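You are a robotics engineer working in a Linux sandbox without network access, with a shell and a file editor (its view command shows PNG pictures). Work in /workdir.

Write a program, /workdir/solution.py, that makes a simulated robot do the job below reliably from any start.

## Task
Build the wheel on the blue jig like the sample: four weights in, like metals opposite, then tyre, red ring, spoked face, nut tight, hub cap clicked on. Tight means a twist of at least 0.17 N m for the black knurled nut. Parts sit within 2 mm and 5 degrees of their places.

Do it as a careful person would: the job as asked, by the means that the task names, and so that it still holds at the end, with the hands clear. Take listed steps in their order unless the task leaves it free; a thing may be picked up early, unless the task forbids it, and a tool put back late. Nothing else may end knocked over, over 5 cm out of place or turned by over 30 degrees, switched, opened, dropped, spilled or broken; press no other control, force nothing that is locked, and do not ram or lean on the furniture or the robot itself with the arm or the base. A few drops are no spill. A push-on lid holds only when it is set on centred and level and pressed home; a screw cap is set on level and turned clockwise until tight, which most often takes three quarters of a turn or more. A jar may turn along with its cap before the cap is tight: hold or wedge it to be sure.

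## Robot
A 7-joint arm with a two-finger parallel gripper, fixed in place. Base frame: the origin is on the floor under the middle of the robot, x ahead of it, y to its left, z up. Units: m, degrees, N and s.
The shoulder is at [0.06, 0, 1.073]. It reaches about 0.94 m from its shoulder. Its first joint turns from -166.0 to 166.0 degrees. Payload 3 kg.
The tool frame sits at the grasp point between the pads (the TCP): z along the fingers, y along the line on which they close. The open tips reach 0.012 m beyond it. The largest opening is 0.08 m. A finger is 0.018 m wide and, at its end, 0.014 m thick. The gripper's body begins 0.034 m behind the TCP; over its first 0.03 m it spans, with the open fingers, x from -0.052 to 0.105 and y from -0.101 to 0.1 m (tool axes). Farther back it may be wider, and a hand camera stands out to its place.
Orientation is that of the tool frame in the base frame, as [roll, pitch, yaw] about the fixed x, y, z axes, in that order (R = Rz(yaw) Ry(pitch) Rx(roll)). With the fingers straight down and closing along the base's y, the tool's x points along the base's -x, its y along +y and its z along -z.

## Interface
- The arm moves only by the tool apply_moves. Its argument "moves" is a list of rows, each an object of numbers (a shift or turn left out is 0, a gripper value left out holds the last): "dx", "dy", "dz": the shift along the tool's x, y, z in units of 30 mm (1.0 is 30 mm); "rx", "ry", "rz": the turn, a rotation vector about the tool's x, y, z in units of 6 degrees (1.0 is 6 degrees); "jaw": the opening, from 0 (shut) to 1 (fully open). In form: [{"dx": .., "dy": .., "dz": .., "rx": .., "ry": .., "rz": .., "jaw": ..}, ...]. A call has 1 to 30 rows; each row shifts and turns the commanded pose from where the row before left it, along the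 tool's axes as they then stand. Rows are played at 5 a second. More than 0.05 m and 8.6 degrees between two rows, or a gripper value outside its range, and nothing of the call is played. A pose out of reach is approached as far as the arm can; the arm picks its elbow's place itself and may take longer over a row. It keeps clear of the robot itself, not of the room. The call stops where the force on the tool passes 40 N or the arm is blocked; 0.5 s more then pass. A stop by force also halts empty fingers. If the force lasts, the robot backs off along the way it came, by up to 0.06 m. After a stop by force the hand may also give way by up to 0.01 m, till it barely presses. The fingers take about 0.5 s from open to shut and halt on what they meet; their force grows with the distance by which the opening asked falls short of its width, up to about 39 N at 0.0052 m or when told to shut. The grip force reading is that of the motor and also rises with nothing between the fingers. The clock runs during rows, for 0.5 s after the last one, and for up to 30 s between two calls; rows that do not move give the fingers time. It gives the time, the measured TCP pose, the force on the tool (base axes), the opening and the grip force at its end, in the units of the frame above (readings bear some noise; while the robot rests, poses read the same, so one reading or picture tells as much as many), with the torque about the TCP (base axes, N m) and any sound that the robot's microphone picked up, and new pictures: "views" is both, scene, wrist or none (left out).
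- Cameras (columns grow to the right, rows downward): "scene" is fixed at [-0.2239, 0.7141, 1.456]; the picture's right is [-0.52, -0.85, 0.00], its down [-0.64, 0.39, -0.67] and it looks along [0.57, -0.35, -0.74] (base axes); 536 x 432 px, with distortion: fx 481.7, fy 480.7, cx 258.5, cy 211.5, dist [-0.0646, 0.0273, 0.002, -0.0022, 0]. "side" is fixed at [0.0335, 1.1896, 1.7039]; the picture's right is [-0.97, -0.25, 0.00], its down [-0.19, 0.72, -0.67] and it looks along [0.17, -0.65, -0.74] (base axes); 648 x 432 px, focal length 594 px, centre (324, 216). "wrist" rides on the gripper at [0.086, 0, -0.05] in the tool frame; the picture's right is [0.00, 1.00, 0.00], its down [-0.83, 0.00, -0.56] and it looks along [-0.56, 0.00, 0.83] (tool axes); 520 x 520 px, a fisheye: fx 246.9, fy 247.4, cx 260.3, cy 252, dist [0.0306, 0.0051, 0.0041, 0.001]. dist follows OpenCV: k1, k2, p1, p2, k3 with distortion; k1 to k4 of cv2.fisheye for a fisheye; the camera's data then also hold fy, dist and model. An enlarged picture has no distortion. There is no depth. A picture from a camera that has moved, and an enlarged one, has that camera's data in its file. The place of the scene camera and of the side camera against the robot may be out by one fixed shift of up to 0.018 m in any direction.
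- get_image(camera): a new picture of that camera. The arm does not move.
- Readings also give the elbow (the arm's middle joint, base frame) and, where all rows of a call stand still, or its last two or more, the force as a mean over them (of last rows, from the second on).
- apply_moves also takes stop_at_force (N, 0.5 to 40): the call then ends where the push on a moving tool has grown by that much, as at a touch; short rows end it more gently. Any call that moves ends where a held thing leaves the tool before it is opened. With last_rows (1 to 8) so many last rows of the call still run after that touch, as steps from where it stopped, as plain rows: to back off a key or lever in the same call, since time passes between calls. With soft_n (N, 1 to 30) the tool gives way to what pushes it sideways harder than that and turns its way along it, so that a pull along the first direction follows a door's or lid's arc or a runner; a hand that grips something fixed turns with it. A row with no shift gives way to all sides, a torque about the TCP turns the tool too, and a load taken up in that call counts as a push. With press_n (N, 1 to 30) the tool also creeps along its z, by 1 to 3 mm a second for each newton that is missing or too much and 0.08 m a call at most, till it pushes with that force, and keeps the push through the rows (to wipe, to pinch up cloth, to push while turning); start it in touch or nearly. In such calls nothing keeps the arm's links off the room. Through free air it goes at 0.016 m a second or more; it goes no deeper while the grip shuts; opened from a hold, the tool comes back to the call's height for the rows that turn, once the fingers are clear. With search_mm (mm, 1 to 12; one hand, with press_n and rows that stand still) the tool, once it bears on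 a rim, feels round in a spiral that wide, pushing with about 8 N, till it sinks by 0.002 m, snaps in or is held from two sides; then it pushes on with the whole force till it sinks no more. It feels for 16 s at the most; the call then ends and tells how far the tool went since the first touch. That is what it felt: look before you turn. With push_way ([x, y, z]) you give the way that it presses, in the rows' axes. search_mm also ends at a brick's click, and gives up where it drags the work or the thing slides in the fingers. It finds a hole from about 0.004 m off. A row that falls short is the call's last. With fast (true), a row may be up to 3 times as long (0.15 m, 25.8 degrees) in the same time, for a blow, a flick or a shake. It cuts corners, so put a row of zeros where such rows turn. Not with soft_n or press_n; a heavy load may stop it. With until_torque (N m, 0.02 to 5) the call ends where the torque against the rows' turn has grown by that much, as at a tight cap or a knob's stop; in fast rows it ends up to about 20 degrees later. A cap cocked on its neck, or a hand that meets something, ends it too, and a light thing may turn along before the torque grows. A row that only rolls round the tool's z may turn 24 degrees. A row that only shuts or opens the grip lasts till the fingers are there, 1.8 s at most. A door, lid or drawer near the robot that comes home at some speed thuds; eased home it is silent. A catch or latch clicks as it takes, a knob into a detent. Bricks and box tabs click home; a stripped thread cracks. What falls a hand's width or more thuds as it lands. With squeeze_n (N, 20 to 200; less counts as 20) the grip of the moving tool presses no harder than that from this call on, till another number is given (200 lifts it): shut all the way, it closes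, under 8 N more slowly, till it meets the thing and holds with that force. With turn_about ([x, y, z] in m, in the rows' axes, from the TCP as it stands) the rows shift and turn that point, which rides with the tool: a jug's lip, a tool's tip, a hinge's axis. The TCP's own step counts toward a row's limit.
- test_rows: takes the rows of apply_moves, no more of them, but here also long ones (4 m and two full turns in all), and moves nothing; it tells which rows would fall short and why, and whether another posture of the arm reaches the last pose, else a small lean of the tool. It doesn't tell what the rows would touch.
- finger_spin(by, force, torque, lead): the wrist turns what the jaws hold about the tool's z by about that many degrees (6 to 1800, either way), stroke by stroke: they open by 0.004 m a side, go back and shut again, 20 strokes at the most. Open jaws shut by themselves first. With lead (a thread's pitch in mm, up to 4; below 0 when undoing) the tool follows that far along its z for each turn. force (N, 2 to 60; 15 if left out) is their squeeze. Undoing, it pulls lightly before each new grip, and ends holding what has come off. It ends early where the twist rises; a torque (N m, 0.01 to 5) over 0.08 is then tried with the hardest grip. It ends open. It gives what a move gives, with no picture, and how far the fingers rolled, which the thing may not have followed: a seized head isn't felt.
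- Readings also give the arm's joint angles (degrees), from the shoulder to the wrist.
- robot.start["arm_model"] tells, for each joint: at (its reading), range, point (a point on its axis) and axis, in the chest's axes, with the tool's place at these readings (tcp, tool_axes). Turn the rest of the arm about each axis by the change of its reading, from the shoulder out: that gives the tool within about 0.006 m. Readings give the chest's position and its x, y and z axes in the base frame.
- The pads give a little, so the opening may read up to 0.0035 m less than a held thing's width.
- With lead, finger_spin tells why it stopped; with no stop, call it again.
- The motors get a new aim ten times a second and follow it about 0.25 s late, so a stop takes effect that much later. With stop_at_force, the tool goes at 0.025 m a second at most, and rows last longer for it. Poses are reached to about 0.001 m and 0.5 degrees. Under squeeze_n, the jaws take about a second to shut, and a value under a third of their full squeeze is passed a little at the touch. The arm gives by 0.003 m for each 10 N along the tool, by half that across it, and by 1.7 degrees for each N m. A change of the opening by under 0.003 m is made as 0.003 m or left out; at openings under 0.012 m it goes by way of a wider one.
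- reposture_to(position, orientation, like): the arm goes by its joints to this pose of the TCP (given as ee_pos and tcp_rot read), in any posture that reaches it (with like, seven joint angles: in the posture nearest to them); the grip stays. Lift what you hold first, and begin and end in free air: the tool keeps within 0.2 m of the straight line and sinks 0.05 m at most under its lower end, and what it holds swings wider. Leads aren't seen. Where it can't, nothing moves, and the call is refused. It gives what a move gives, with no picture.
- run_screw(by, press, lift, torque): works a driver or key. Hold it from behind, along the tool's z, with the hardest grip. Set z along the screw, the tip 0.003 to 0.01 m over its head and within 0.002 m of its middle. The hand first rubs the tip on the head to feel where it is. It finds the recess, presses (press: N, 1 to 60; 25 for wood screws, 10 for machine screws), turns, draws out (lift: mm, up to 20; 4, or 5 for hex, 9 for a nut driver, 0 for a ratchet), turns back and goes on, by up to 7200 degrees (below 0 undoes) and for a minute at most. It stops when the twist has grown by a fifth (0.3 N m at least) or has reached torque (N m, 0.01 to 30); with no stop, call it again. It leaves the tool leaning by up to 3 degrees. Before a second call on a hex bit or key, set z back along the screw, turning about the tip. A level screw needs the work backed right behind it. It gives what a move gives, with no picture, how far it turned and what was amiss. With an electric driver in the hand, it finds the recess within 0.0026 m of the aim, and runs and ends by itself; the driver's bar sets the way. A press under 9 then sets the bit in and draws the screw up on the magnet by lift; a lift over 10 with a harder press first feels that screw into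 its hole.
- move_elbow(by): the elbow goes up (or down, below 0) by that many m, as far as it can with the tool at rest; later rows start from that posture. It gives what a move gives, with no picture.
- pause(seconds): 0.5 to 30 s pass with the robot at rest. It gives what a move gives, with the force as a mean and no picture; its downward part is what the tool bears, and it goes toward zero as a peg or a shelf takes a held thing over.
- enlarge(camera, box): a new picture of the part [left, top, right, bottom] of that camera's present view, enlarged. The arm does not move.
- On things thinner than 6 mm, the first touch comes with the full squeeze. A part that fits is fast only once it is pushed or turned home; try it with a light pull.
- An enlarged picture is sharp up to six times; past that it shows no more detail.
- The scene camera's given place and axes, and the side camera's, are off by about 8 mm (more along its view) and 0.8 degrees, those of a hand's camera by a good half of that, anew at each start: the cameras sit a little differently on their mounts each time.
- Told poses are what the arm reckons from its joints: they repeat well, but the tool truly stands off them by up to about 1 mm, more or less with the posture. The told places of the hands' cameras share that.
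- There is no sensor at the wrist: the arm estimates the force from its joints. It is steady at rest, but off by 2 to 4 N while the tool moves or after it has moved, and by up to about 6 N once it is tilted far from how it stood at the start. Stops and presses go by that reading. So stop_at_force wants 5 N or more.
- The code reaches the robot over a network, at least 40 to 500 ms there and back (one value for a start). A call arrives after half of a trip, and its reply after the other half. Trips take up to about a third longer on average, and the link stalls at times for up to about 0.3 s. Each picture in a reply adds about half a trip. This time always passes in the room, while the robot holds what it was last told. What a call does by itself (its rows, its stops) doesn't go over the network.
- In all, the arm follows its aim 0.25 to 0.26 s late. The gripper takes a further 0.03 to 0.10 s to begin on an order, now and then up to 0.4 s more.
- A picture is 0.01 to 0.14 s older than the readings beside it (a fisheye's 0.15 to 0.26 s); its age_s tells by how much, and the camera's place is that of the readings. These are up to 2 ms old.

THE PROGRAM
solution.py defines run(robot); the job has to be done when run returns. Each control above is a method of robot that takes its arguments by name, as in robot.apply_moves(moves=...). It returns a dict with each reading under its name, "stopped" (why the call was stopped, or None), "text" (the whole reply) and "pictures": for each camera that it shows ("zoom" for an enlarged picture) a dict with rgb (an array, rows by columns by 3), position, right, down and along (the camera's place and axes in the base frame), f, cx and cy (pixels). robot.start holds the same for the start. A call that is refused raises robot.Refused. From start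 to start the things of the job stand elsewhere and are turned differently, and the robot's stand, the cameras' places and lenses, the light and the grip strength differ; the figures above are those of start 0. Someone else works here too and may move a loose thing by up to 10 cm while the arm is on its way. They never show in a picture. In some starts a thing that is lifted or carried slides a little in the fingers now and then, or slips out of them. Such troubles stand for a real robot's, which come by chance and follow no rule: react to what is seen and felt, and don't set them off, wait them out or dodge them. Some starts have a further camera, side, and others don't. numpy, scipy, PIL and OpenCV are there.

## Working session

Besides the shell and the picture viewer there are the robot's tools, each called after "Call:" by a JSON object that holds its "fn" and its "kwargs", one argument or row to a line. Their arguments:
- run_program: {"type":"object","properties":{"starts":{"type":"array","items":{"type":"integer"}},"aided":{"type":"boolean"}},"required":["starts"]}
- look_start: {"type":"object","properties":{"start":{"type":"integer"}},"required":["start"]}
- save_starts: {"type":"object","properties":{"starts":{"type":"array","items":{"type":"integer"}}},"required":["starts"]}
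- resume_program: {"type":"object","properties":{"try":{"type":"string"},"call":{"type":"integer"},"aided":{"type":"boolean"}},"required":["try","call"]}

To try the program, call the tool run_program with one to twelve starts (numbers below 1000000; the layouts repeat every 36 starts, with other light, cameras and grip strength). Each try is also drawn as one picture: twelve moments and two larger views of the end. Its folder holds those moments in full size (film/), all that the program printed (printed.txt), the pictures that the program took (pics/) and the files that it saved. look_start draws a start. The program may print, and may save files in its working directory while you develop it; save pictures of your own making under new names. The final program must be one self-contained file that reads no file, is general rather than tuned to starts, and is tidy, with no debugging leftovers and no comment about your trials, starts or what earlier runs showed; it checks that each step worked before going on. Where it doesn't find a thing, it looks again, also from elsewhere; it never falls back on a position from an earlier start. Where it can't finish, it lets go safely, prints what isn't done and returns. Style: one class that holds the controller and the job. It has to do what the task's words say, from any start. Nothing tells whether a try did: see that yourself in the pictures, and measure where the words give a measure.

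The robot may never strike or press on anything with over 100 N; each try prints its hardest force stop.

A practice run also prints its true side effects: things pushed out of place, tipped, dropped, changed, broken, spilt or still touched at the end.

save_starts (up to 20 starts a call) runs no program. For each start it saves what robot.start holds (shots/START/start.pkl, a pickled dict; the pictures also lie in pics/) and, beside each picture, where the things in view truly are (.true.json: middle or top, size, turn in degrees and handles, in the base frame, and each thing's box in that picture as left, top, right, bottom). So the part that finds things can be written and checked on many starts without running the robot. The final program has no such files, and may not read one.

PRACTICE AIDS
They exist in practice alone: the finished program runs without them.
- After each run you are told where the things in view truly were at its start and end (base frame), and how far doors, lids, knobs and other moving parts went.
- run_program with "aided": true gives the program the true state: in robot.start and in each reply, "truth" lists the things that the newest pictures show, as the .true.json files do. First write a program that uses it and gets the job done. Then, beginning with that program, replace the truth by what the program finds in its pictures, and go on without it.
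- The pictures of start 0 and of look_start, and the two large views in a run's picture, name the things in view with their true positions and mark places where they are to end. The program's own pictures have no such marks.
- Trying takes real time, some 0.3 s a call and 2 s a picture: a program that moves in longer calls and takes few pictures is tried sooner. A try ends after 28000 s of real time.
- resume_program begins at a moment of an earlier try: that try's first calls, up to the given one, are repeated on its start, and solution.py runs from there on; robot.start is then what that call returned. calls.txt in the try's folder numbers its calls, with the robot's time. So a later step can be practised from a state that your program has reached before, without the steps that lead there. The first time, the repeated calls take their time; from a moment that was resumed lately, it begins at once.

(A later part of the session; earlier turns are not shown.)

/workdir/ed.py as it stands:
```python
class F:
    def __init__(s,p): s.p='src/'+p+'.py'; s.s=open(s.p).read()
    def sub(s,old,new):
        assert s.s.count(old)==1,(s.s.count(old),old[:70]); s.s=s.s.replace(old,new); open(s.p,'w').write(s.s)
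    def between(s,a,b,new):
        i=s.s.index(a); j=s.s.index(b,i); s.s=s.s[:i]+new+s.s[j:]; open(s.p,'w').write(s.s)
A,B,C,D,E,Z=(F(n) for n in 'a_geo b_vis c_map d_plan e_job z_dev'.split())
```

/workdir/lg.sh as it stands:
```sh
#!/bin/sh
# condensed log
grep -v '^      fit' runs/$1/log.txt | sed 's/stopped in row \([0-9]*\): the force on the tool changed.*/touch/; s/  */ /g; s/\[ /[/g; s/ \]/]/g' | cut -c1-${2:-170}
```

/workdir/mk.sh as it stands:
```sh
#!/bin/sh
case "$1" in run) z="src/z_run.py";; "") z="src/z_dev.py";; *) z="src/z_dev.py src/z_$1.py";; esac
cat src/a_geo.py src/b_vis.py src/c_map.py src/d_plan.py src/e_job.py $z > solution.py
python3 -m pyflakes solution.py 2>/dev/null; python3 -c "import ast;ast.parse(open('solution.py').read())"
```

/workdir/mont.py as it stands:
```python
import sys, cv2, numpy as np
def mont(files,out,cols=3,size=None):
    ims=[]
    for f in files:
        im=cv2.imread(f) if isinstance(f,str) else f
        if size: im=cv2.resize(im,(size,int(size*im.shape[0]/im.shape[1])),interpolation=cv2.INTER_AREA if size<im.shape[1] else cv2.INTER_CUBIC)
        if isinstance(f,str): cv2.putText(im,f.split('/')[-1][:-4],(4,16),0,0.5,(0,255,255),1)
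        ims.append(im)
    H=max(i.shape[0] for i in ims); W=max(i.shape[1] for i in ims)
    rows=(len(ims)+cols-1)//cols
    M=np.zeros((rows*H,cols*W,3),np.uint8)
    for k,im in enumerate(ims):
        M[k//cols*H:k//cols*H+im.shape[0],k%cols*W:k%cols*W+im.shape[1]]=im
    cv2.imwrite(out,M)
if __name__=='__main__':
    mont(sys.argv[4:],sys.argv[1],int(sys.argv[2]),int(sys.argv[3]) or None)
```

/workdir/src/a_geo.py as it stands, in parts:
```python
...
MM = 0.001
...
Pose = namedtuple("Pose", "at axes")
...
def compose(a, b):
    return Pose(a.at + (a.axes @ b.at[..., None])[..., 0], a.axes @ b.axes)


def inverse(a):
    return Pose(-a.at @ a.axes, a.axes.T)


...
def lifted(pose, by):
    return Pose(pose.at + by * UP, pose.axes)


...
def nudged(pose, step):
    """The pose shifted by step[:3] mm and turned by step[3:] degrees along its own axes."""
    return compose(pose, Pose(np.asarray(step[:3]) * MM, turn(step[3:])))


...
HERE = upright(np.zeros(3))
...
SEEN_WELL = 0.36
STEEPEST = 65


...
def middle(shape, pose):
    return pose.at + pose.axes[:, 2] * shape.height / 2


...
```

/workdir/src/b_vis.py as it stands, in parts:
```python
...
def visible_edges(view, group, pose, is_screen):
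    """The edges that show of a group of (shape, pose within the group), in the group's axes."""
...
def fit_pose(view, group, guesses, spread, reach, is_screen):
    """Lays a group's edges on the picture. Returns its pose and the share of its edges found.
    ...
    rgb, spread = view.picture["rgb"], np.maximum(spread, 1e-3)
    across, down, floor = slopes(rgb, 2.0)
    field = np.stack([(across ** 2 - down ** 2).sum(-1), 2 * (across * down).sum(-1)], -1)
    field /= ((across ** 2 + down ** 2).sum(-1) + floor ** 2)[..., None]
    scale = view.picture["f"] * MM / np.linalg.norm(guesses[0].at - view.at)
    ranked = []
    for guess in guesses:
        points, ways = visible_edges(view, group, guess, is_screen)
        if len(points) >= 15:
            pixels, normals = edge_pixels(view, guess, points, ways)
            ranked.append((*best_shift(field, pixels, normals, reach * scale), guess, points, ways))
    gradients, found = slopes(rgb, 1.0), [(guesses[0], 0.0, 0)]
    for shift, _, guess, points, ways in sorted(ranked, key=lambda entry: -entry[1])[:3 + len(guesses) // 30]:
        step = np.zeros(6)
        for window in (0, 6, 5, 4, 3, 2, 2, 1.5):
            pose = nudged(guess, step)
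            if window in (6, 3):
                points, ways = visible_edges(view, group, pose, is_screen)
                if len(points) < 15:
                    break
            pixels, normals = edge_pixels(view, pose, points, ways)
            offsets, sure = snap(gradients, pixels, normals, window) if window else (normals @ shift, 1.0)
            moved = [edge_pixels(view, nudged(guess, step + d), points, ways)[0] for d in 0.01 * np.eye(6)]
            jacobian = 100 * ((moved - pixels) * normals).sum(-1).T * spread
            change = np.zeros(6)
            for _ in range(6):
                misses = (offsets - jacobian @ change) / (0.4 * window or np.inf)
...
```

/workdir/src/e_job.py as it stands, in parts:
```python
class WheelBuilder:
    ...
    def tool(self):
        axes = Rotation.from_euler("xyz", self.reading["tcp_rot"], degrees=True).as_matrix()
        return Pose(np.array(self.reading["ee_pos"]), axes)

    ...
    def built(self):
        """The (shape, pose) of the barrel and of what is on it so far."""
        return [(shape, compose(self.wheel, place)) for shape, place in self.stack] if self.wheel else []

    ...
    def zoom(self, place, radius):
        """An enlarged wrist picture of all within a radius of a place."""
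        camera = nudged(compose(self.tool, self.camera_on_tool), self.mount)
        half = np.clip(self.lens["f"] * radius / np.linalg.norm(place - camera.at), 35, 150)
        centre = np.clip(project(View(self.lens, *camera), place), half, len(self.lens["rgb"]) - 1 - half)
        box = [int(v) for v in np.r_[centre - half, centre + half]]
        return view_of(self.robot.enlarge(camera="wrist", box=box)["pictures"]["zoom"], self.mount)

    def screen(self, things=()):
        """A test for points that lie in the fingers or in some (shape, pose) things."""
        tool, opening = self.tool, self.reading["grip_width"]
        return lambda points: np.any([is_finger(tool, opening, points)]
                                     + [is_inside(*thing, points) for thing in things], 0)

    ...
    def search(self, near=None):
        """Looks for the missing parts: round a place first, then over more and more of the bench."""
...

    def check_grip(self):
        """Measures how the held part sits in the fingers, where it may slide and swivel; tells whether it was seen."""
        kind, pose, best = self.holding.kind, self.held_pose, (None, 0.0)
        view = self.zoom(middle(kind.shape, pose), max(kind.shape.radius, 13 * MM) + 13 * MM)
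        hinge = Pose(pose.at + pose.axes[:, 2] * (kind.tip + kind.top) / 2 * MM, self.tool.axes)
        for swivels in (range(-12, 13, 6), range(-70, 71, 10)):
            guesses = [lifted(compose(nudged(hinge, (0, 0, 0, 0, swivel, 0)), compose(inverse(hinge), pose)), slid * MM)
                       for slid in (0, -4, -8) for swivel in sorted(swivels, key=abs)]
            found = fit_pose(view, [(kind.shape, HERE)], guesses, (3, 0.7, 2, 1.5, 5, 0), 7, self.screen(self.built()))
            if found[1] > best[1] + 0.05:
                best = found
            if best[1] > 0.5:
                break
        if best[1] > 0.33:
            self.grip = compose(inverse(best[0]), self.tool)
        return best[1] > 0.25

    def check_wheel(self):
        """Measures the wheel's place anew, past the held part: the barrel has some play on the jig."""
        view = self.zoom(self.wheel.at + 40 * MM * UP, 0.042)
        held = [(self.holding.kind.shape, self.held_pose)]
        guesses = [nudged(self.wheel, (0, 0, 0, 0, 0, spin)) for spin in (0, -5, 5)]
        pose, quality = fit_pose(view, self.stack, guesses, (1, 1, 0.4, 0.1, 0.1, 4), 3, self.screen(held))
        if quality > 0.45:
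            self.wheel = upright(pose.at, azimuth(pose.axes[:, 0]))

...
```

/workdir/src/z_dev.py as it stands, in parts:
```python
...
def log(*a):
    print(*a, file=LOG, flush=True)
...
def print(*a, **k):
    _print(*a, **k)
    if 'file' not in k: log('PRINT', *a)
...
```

Call:
{"fn": "run_program", "kwargs": {
  "starts": [117,118,119],
  "aided": true
}}

```text
start 117: the program ran to its end; ended at 386 s after 212 calls; force stops 0; side effects: none; picture: runs/028_start117/film.png
truly, at the start (base frame, m): brass wheel weight middle [0.288, 0.684, 0.763], turned 67.0 degrees; brass wheel weight middle [0.14, 0.593, 0.763], turned -170.0 degrees; steel wheel weight middle [0.199, 0.542, 0.763], turned 127.0 degrees; steel wheel weight middle [0.264, 0.655, 0.763], turned 100.0 degrees; knobbly crawler tyre middle [0.281, 0.568, 0.768], turned -2.0 degrees; red bead ring middle [0.014, 0.59, 0.754], turned -39.0 degrees; spoked wheel face middle [0.135, 0.669, 0.754], turned 22.0 degrees; black knurled nut middle [0.485, 0.616, 0.757], turned 148.0 degrees; yellow hub cap middle [0.368, 0.502, 0.755], turned 4.0 degrees
truly, at the end (base frame, m): brass wheel weight middle [0.411, 0.67, 0.794], turned 65.0 degrees; brass wheel weight middle [0.331, 0.773, 0.756], turned -157.0 degrees; steel wheel weight middle [0.199, 0.542, 0.763], turned 127.0 degrees; steel wheel weight middle [0.264, 0.655, 0.763], turned 100.0 degrees; knobbly crawler tyre middle [0.281, 0.568, 0.768], turned -2.0 degrees; red bead ring middle [0.014, 0.59, 0.754], turned -39.0 degrees; spoked wheel face middle [0.135, 0.669, 0.754], turned 22.0 degrees; black knurled nut middle [0.485, 0.616, 0.757], turned 148.0 degrees; yellow hub cap middle [0.368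, 0.502, 0.755], turned 4.0 degrees; steel parts dish middle [0.287, 0.831, 0.771], turned -1.0 degrees; grey rim barrel middle [0.395, 0.67, 0.799], turned -1.0 degrees; wooden weight block middle [0.257, 0.708, 0.756], turned 0.0 degrees; greasy drive gear middle [0.33, 0.985, 0.754], turned 0.0 degrees; finished sample wheel middle [0.56, 0.72, 0.788], turned 0.0 degrees; parts scale middle [0.5, 0.92, 0.759], turned 0.0 degrees; parts scale tare button middle [0.555, 0.834, 0.769], slid to -0.0 (shut 0.0, open 0.002)
truly, parts that move: brake knob turns from -120 (shut) to 120 (open) degrees: -0 at the start, -0 to -0 on the way, -0 at the end; throttle rate knob turns from -120 (shut) to 120 (open) degrees: -0 at the start, -0 to -0 on the way, -0 at the end; parts scale tare button slides from 0 (shut) to 2 (open) mm: -0 at the start, -0 to -0 on the way, -0 at the end
Trying again: the brass weight slipped out of the fingers
Trying again: the brass weight slipped out of the fingers
Trying again: the hand met something beside the brass weight
Trying again: the hand met something beside the brass weight
Trying again: the hand met something beside the brass weight
Trying again: the hand met something beside the brass weight
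Giving up: the hand met something beside the brass weight
Not done: brass weight, steel weight, steel weight, tyre, red ring, spoked face, nut, hub cap

start 118: the program ran to its end; ended at 311 s after 254 calls; force stops 0; side effects: none; picture: runs/028_start118/film.png
truly, at the start (base frame, m): brass wheel weight middle [0.276, 0.592, 0.763], turned 124.0 degrees; brass wheel weight middle [0.374, 0.592, 0.763], turned 101.0 degrees; steel wheel weight middle [0.203, 0.511, 0.763], turned 126.0 degrees; steel wheel weight middle [0.264, 0.445, 0.763], turned -81.0 degrees; knobbly crawler tyre middle [0.375, 0.511, 0.768], turned 2.0 degrees; red bead ring middle [0.268, 0.523, 0.754], turned 65.0 degrees; spoked wheel face middle [0.144, 0.508, 0.754], turned -114.0 degrees; black knurled nut middle [0.197, 0.595, 0.757], turned -16.0 degrees; yellow hub cap middle [0.564, 0.486, 0.755], turned -53.0 degrees
truly, at the end (base frame, m): brass wheel weight middle [0.479, 0.62, 0.794], turned 119.0 degrees; brass wheel weight middle [0.511, 0.62, 0.794], turned 72.0 degrees; steel wheel weight middle [0.203, 0.511, 0.763], turned 126.0 degrees; steel wheel weight middle [0.551, 0.641, 0.756], turned -101.0 degrees; knobbly crawler tyre middle [0.375, 0.511, 0.768], turned 2.0 degrees; red bead ring middle [0.268, 0.523, 0.754], turned 65.0 degrees; spoked wheel face middle [0.144, 0.508, 0.754], turned -114.0 degrees; black knurled nut middle [0.197, 0.595, 0.757], turned -16.0 degrees; yellow hub cap middle [0.564, 0.486, 0.755], turned -53.0 degrees; grey rim barrel middle [0.495, 0.62, 0.799], turned 1.0 degrees; wooden weight block middle [0.357, 0.658, 0.756], turned 0.0 degrees; sample sign middle [0.66, 0.575, 0.763], turned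 0.0 degrees; finished sample wheel middle [0.66, 0.67, 0.788], turned 0.0 degrees; steel parts dish middle [0.38, 0.785, 0.771], turned 0.0 degrees; fresh cell middle [0.198, 0.75, 0.759], turned 0.0 degrees; parts scale tare button middle [0.655, 0.784, 0.769], slid to -0.0 (shut 0.0, open 0.002)
truly, parts that move: brake knob turns from -120 (shut) to 120 (open) degrees: -0 at the start, -0 to -0 on the way, -0 at the end; top amber parts case right latch turns from 0 (shut) to 90 (open) degrees: -0 at the start, -0 to -0 on the way, -0 at the end; middle amber parts case right latch turns from 0 (shut) to 90 (open) degrees: -0 at the start, -0 to -0 on the way, -0 at the end; parts scale tare button slides from 0 (shut) to 2 (open) mm: -0 at the start, -0 to -0 on the way, -0 at the end; card flap turns from -15 (shut) to 120 (open) degrees: -0 at the start, -0 to -0 on the way, -0 at the end
Trying again: the brass weight slipped out of the fingers
Trying again: the brass weight slipped out of the fingers
Trying again: the brass weight didn't go into its place
Trying again: the steel weight slipped out of the fingers
Trying again: the hand can't get at the steel weight
Trying again: the hand can't get at the steel weight
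Trying again: the hand can't get at the steel weight
Trying again: the hand can't get at the steel weight
Giving up: the hand can't get at the steel weight
Not done: steel weight, steel weight, tyre, red ring, spoked face, nut, hub cap

start 119: the program ran to its end; ended at 340 s after 258 calls; force stops 0; side effects: none; picture: runs/028_start119/film.png
truly, at the start (base frame, m): brass wheel weight middle [0.101, 0.727, 0.763], turned -67.0 degrees; brass wheel weight middle [0.217, 0.572, 0.763], turned 22.0 degrees; steel wheel weight middle [0.229, 0.71, 0.763], turned -7.0 degrees; steel wheel weight middle [0.283, 0.707, 0.763], turned -133.0 degrees; knobbly crawler tyre middle [0.295, 0.618, 0.768], turned 4.0 degrees; red bead ring middle [0.152, 0.556, 0.754], turned -27.0 degrees; spoked wheel face middle [0.18, 0.681, 0.754], turned 1.0 degrees; black knurled nut middle [0.091, 0.647, 0.757], turned 152.0 degrees; yellow hub cap middle [0.543, 0.632, 0.755], turned 54.0 degrees; grey rim barrel middle [0.395, 0.72, 0.799], turned 0.0 degrees; sample sign middle [0.56, 0.675, 0.763], turned 0.0 degrees; wooden weight block middle [0.257, 0.758, 0.756], turned 0.0 degrees
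truly, at the end (base frame, m): brass wheel weight middle [0.38, 0.72, 0.794], turned -10.0 degrees; brass wheel weight middle [0.411, 0.72, 0.794], turned -19.0 degrees; steel wheel weight middle [0.401, 0.828, 0.756], turned 172.0 degrees; steel wheel weight middle [0.395, 0.736, 0.794], turned -63.0 degrees; knobbly crawler tyre middle [0.295, 0.618, 0.768], turned 4.0 degrees; red bead ring middle [0.152, 0.556, 0.754], turned -27.0 degrees; spoked wheel face middle [0.18, 0.681, 0.754], turned 1.0 degrees; black knurled nut middle [0.091, 0.647, 0.757], turned 152.0 degrees; yellow hub cap middle [0.543, 0.632, 0.755], turned 54.0 degrees; grey rim barrel middle [0.395, 0.72, 0.799], turned 0.0 degrees; wooden weight block middle [0.257, 0.758, 0.756], turned 0.0 degrees; sample sign middle [0.56, 0.675, 0.763], turned 0.0 degrees; steel parts dish middle [0.28, 0.885, 0.771], turned 0.0 degrees; finished sample wheel middle [0.56, 0.77, 0.788], turned 0.0 degrees; fresh cell middle [0.098, 0.85, 0.759], turned 0.0 degrees; fresh cell middle [0.079, 0.85, 0.759], turned 0.0 degrees
truly, parts that move: brake knob turns from -120 (shut) to 120 (open) degrees: -0 at the start, -0 to -0 on the way, -0 at the end; throttle rate knob turns from -120 (shut) to 120 (open) degrees: -0 at the start, -0 to -0 on the way, -0 at the end; steering rate knob turns from -120 (shut) to 120 (open) degrees: -0 at the start, -0 to -0 on the way, -0 at the end; parts scale tare button slides from 0 (shut) to 2 (open) mm: -0 at the start, -0 to -0 on the way, -0 at the end
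Trying again: the brass weight slipped out of the fingers
Trying again: the brass weight slipped out of the fingers
Trying again: the steel weight slipped out of the fingers
Trying again: the steel weight slipped out of the fingers
Trying again: the hand can't get at the steel weight
Trying again: the hand can't get at the steel weight
Trying again: the hand can't get at the steel weight
Trying again: the hand can't get at the steel weight
Giving up: the hand can't get at the steel weight
Not done: steel weight, tyre, red ring, spoked face, nut, hub cap
```

```bash
cd /workdir; for r in 117 118 119; do echo == $r; sh lg.sh 028_start$r 130 | grep -v "^ sight" | grep -E "DROP|FOUND|LOST|PRINT|is_in|GRIP|None|touch|plan.*tilt [1-9]|heard" | uniq | head -24; done; python3 - <<'E'
import cv2,glob
from mont import mont
ims=[cv2.imread(sorted(glob.glob(f'runs/028_start{r}/pics/*wrist.png'))[-1]) for r in (117,118,119)]
ims+=[cv2.imread(sorted(glob.glob(f'runs/028_start{r}/f[0-9]*.jpg'))[-1]) for r in (117,118,119)]
mont(ims,'tmp/m.png',3,420)
E
```

```text
== 117
DROP wheel brass [-2.8 2. 0.] [15.2 0.9 41.9]
PRINT Trying again: the brass weight slipped out of the fingers
FOUND brass [-0.7 1.2 10.4] t25.2 f30 TRUE [18.8 -2.8 37.] t25 err [-0.2 -0.6 0.2]
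 plan brass -> cost 22 w 12 held 9.6 lean -15>10 roll 0 sw 245>298 tilt 25>0
FOUND brass [0.8 -0.2 0.5] t0.4 f35 TRUE [16.1 0.3 27.9] t0 err [0.6 -0.7 0.6]
DROP wheel brass [11.3 11.8 0.] [-4.2 11.1 76.8]
PRINT Trying again: the brass weight slipped out of the fingers
FOUND brass [-54.7 85.5 -25.1] t90.0 f43 TRUE [-76.2 101.6 -10.1] t90 err [2.1 -3.3 0.]
 plan brass -> cost 89 w 26 held 26.0 lean -10>20 roll 0 sw 124>298 tilt 90>90
 c149 {} at [319.6 767.6 784.1] F [-0.3, -0.4, 1.0] T [0.0, -0.07, 0.05] w 0.0354 0.0 touch
 c150 {'stop_at_force': 10} at [317.8 768.5 778.3] F [-3.1, -0.6, 1.7] T [0.1, -0.14, 0.18] w 0.0355 0.7 touch
PRINT Trying again: the hand met something beside the brass weight
FOUND brass [-45.4 93.2 -25.1] t90.0 f51 TRUE [-67.2 105.6 -10.1] t90 err [0.6 -0.3 0.]
 plan brass -> cost 104 w 26 held 26.0 lean 14>20 roll 0 sw 313>298 tilt 90>90
 c166 {} at [325.3 774. 779.] F [-0.3, -0.3, 2.4] T [0.06, 0.02, -0.1] w 0.0348 0.4 touch
 c167 {'stop_at_force': 10} at [325.7 773.9 778.8] F [-0.3, -0.5, 2.4] T [0.09, 0.09, -0.02] w 0.0348 0.3 touch
PRINT Trying again: the hand met something beside the brass weight
FOUND brass [-45. 92.9 -25.1] t90.0 f59 TRUE [-67.2 105.6 -10.1] t90 err [1. -0.6 0.]
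 plan brass -> cost 130 w 26 held 26.0 lean -16>20 roll 0 sw 133>298 tilt 90>90
 c183 {} at [326.6 773.5 778.8] F [-0.7, -1.6, 2.4] T [0.06, -0.01, 0.21] w 0.035 0.1 touch
 c184 {'stop_at_force': 10} at [327. 773.7 778.8] F [-1.7, -1.1, 4.2] T [-0.02, 0.04, 0.18] w 0.035 0.0 touch
PRINT Trying again: the hand met something beside the brass weight
FOUND brass [-44.9 92.6 -25.1] t90.0 f65 TRUE [-67.2 105.6 -10.1] t90 err [1.1 -0.9 0.]
 plan brass -> cost 149 w 26 held 26.0 lean 14>20 roll 0 sw 313>298 tilt 90>90
== 118
DROP carry brass [-50.8 -9.5 86.2]
PRINT Trying again: the brass weight slipped out of the fingers
FOUND brass [-136.6 -26.2 -31.] t0.0 f26 TRUE [-119.7 -27.7 -3.] t0 err [-0.9 1.5 0.]
FOUND brass [0.7 0.1 0.1] t0.1 f32 TRUE [16.5 -0.3 27.9] t0 err [0.1 0.4 0.1]
DROP carry brass [-123.9 -5.8 55.9]
PRINT Trying again: the brass weight slipped out of the fingers
FOUND brass [-199.8 -26. -31.1] t0.0 f35 TRUE [-215.5 -26.3 -3.1] t0 err [-0.3 0.3 0.]
 GRIP moved True [-10.1 0.7 2.] 15.9 f40
 is_in False [-10.4 0.4 1.5] 15.7
 GRIP moved True [11.3 -1.4 1.] 15.8 f41
 GRIP moved True [-1.5 0.8 0.7] 0.3 f43
 GRIP moved True [-5.5 1.4 1.6] 4.4 f45
 is_in False [-5.9 0.9 1.5] 4.8
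 GRIP moved True [7.5 -2.1 -1.6] 4.7 f46
 GRIP moved True [-17. 0.1 7.5] 37.2 f51
 is_in False [-16.8 -0. 7.6] 37.5
PRINT Trying again: the brass weight didn't go into its place
 GRIP moved True [17.8 0.6 4.4] 37.2 f53
 GRIP moved False [0. 0. -0.] 0.0 f59
FOUND brass [0.7 0.2 0.9] t0.9 f61 TRUE [-15.4 -0.6 28.2] t0 err [-0.1 0.4 0.8]
DROP wheel steel [21.3 2.2 0.] [19.9 19. 76.4]
PRINT Trying again: the steel weight slipped out of the fingers
FOUND steel [68.4 2.9 -25.] t90.0 f78 TRUE [56.2 20.5 -10.] t90 err [-0.8 0.9 0.]
 plan steel -> None
== 119
DROP wheel brass [-3.8 16.4 0.] [12. 16.7 76.1]
PRINT Trying again: the brass weight slipped out of the fingers
FOUND brass [-3.8 16.2 14.6] t0.1 f30 TRUE [13.4 16.2 42.] t0 err [-1.1 0. 0.6]
FOUND brass [0.5 -0.3 0.7] t0.4 f35 TRUE [18.2 -0.6 28.1] t0 err [-1.6 0.4 0.7]
DROP wheel brass [9.4 16.5 0.] [-6.9 15.9 76.]
PRINT Trying again: the brass weight slipped out of the fingers
FOUND brass [8.7 15.4 14.5] t0.1 f43 TRUE [-6.2 15.3 41.9] t0 err [-1.1 0.1 0.6]
FOUND brass [1.1 -0.6 0.4] t0.7 f48 TRUE [-13.7 -0.6 27.8] t0 err [-1.4 0. 0.5]
DROP carry steel [-78.9 -1.4 56.4]
PRINT Trying again: the steel weight slipped out of the fingers
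FOUND steel [-111.4 -28. -31.2] t0.0 f52 TRUE [-110.7 -12.6 -3.2] t0 err [-0.6 0.7 0.]
 GRIP moved True [-2.3 0.2 -1.5] 1.9 f56
 is_in True [-0.8 -2.2 -2.1] 1.7
FOUND steel [-0.2 -0.2 -0.1] t0.4 f58 TRUE [0.9 15.7 27.8] t0 err [-1.1 0.1 0.1]
DROP wheel steel [14.2 23.2 0.] [13. 7.3 76.6]
PRINT Trying again: the steel weight slipped out of the fingers
FOUND steel [4. 110.8 -25.] t90.0 f77 TRUE [7. 107.6 -10.] t90 err [-1.3 0.1 0.]
 plan steel -> None
PRINT Trying again: the hand can't get at the steel weight
 plan steel -> None
PRINT Trying again: the hand can't get at the steel weight
 plan steel -> None
PRINT Trying again: the hand can't get at the steel weight
 plan steel -> None
```

View /workdir/tmp/m.png

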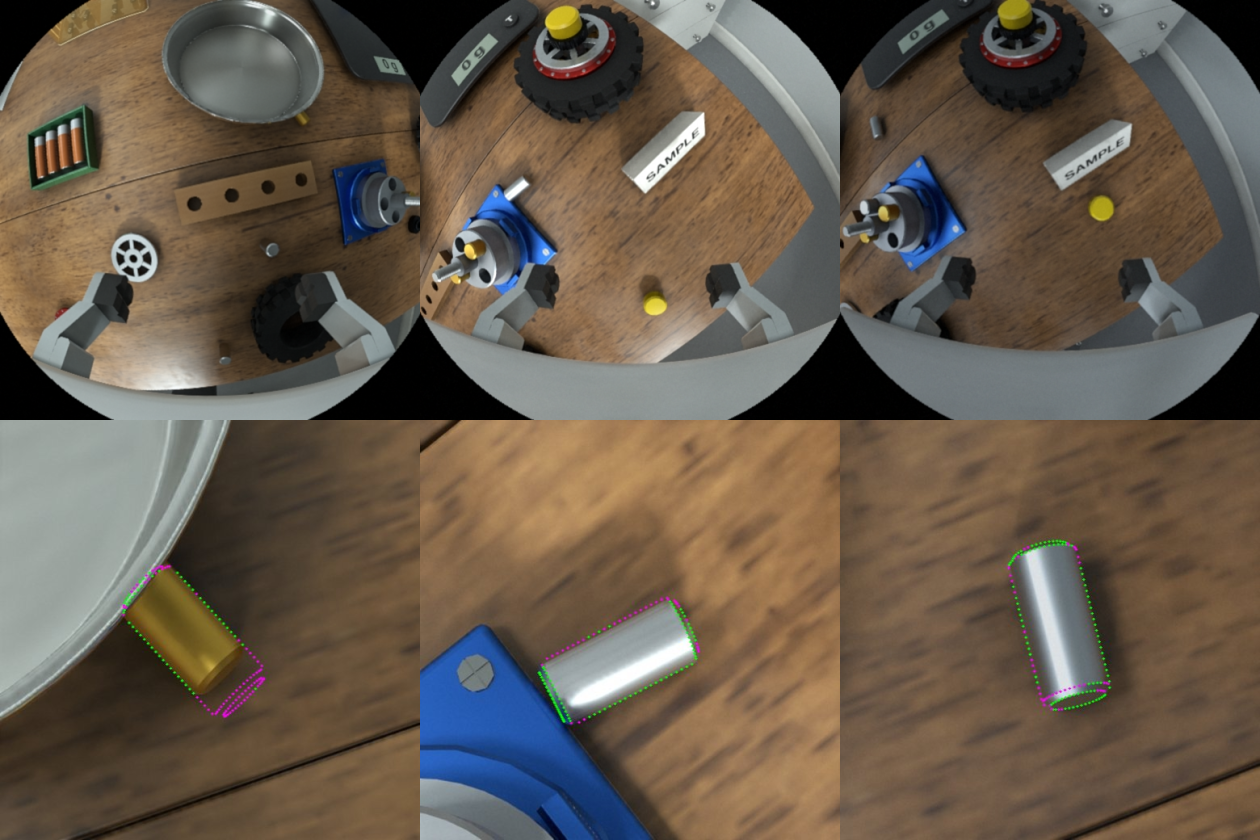

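```bash
cd /workdir && grep -A42 "FOUND brass \[-199.8" runs/028_start118/log.txt | cut -c1-140 | sed 's/  */ /g' | head -34; python3 - <<'E'
import cv2,glob
from mont import mont
ims=[cv2.imread(f'runs/028_start118/f0{n}.jpg') for n in (37,40,45,51,59,31)]
mont(ims,'tmp/m.png',3,420)
E
```

```text
FOUND brass [-199.8 -26. -31.1] t0.0 f35 TRUE [-215.5 -26.3 -3.1] t0 err [-0.3 0.3 0. ]
 plan brass -> cost 1 w 12 held 10.1 lean 0>0 roll 0 sw 299>304 tilt 0>0
 fit 36 q=0.89 n=156 d [0.1 0.1 0.1] [ 0.3 -0.1 0. ]
 sight brass 8 -> [278.7 594.3 750. ] t0 0.8891
 fit 37 q=0.66 n=110 d [ 0.3 0.4 -0.4] [ 0.2 -0.2 0. ]
 fit 38 q=0.75 n=775 d [ 0.4 0.3 -0.2] [ 0. -0. 0.]
 fit 39 q=0.00 n=26 d [0. 0. 0.] [0. 0. 0.]
 fit 40 q=0.78 n=24 d [-10.1 0.7 2. ] [-0.4 15.9 -0. ]
 GRIP moved True [-10.1 0.7 2. ] 15.9 f40
 is_in False [-10.4 0.4 1.5] 15.7
 fit 41 q=0.74 n=124 d [11.3 -1.4 1. ] [ 0.1 -15.8 -0. ]
 GRIP moved True [11.3 -1.4 1. ] 15.8 f41
 fit 42 q=0.71 n=427 d [-0.3 -0.1 0.1] [0.1 0. 0.2]
 fit 43 q=0.57 n=109 d [-1.5 0.8 0.7] [ 0.3 0.1 -0. ]
 GRIP moved True [-1.5 0.8 0.7] 0.3 f43
 fit 44 q=0.74 n=774 d [-0.2 0.2 0.1] [ 0. -0. 0.1]
 fit 45 q=0.57 n=20 d [-5.5 1.4 1.6] [-0. 4.4 -0. ]
 GRIP moved True [-5.5 1.4 1.6] 4.4 f45
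 is_in False [-5.9 0.9 1.5] 4.8
 fit 46 q=0.78 n=123 d [ 7.5 -2.1 -1.6] [-0.2 -4.7 0. ]
 GRIP moved True [ 7.5 -2.1 -1.6] 4.7 f46
 fit 47 q=0.76 n=450 d [ 0.1 -0.4 -0.1] [ 0. -0. 0.7]
 fit 48 q=0.67 n=99 d [-1.7 0.5 -0. ] [ 0.3 0. -0. ]
 fit 49 q=0.77 n=776 d [ 0.1 0.2 -0. ] [ 0.1 -0. 0.1]
 fit 50 q=0.00 n=15 d [0. 0. 0.] [0. 0. 0.]
 fit 51 q=0.47 n=25 d [-17. 0.1 7.5] [ 0.3 37.2 -0.3]
 GRIP moved True [-17. 0.1 7.5] 37.2 f51
 is_in False [-16.8 -0. 7.6] 37.5
PRINT Trying again: the brass weight didn't go into its place
213s c174 > put_down 
 fit 52 q=0.31 n=128 d [11.7 1. 1.3] [ 1.2 -17.2 0.2]
 fit 53 q=0.70 n=128 d [17.8 0.6 4.4] [ -0.3 -37.2 0.3]
 GRIP moved True [17.8 0.6 4.4] 37.2 f53
 fit 54 q=0.73 n=134 d [ 0.3 -0.4 -0.4] [-0.1 -0.1 0. ]
```

View /workdir/tmp/m.png

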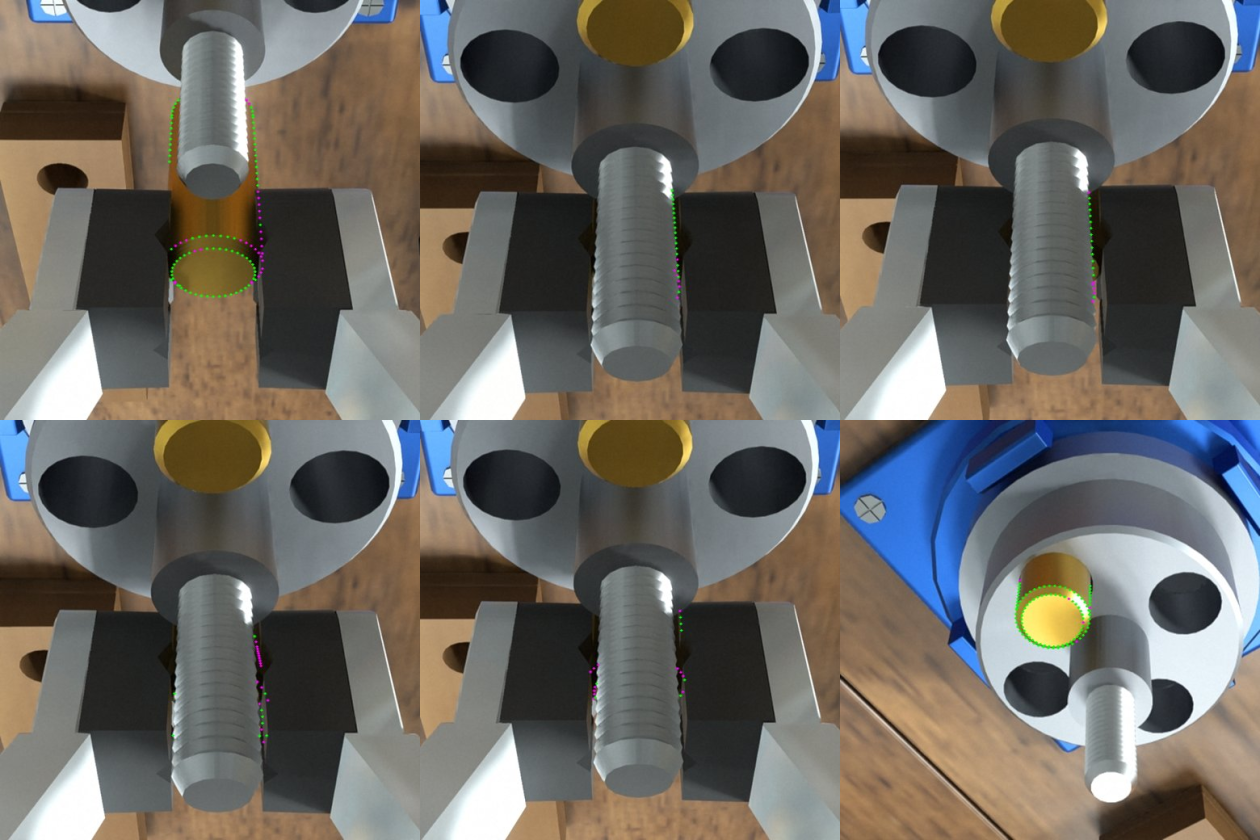

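```bash
cd /workdir && cat > e5.py <<'E'
from ed import *
E.between('''    def check_grip(self''', '''    def check_wheel(self''', '''    def check_grip(self):
        """Measures how the held part has slid and swivelled in the fingers; tells whether it is in them."""
        kind, pose, best = self.holding.kind, self.held_pose, (None, 0.0)
        view = self.zoom(middle(kind.shape, pose), max(kind.shape.radius, 13 * MM) + 13 * MM)
        group, is_screen = [(kind.shape, HERE)], self.screen(self.built())
        if len(visible_edges(view, group, pose, is_screen)[0]) < 2 * FEW_EDGES:
            return True
        hinge = Pose(pose.at + pose.axes[:, 2] * (kind.tip + kind.top) / 2 * MM, self.tool.axes)
        for swivels in (range(-12, 13, 6), range(-70, 71, 10)):
            guesses = [lifted(compose(nudged(hinge, (0, 0, 0, 0, swivel, 0)), compose(inverse(hinge), pose)), slid * MM)
                       for slid in (0, -4, -8) for swivel in sorted(swivels, key=abs)]
            found = fit_pose(view, group, guesses, (3, 0.7, 2, 1.5, 5, 0), 7, is_screen)
            if found[1] > best[1] + 0.05:
                best = found
            if best[1] > 0.5:
                break
        if best[1] > 0.33:
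            self.grip = compose(inverse(best[0]), self.tool)
        return best[1] > 0.25

''')
B.sub("len(points) >= 15", "len(points) >= FEW_EDGES")
B.sub("len(points) < 15", "len(points) < FEW_EDGES")
A.sub("STEEPEST = 65\n", "FEW_EDGES = 32\nSTEEPEST = 65\n")
E
python3 e5.py; sh mk.sh; cat runs/02[1-8]*/log.txt | grep "^      fit" | awk '{split($3,a,"=");split($4,b,"="); if (a[2]>0.4 && b[2]<75) print b[2]}' | sort -n | uniq -c | tr '\n' ' '
cat > sm.sh <<'E'
#!/bin/sh
# one-run summary: only what is unusual
for d in runs/$1_*; do echo "== ${d#runs/} $(grep -h '^wheel' $d/log.txt | sed 's/  */ /g')"; sh lg.sh ${d#runs/} 400 | python3 -c "
import sys,re
last=None; out=[]; mx=0; cs=[]
for l in sys.stdin:
    l=l.rstrip()
    if l.startswith('FOUND'):
        v=[float(x) for x in re.search(r'\[(.*?)\]',l).group(1).split()]; t=float(re.search(r' t([\d.]+)',l).group(1))
        if max(map(abs,v))<1.3 and t<3: continue
    elif l.startswith(' plan'):
        m=re.search(r'cost (\d+)',l)
        if m and int(m.group(1))<20: continue
    elif l.startswith(' sight'):
        if float(l.split()[-1])>0.42 or ' 14 ->' in l: continue
    elif re.match(r'\d+s c\d+ > (fit_part|screw_down|put_down)',l) or l.startswith(('wheel','mount',' screw_down -> True','PRINT The wheel is')): continue
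    if l!=last: print(l[:${2:-125}])
    last=l
" | head -${3:-14}; done
E
```

```text
      1 20       2 24       1 25       1 26       1 30       1 34       1 67       1 68       1 74 
```

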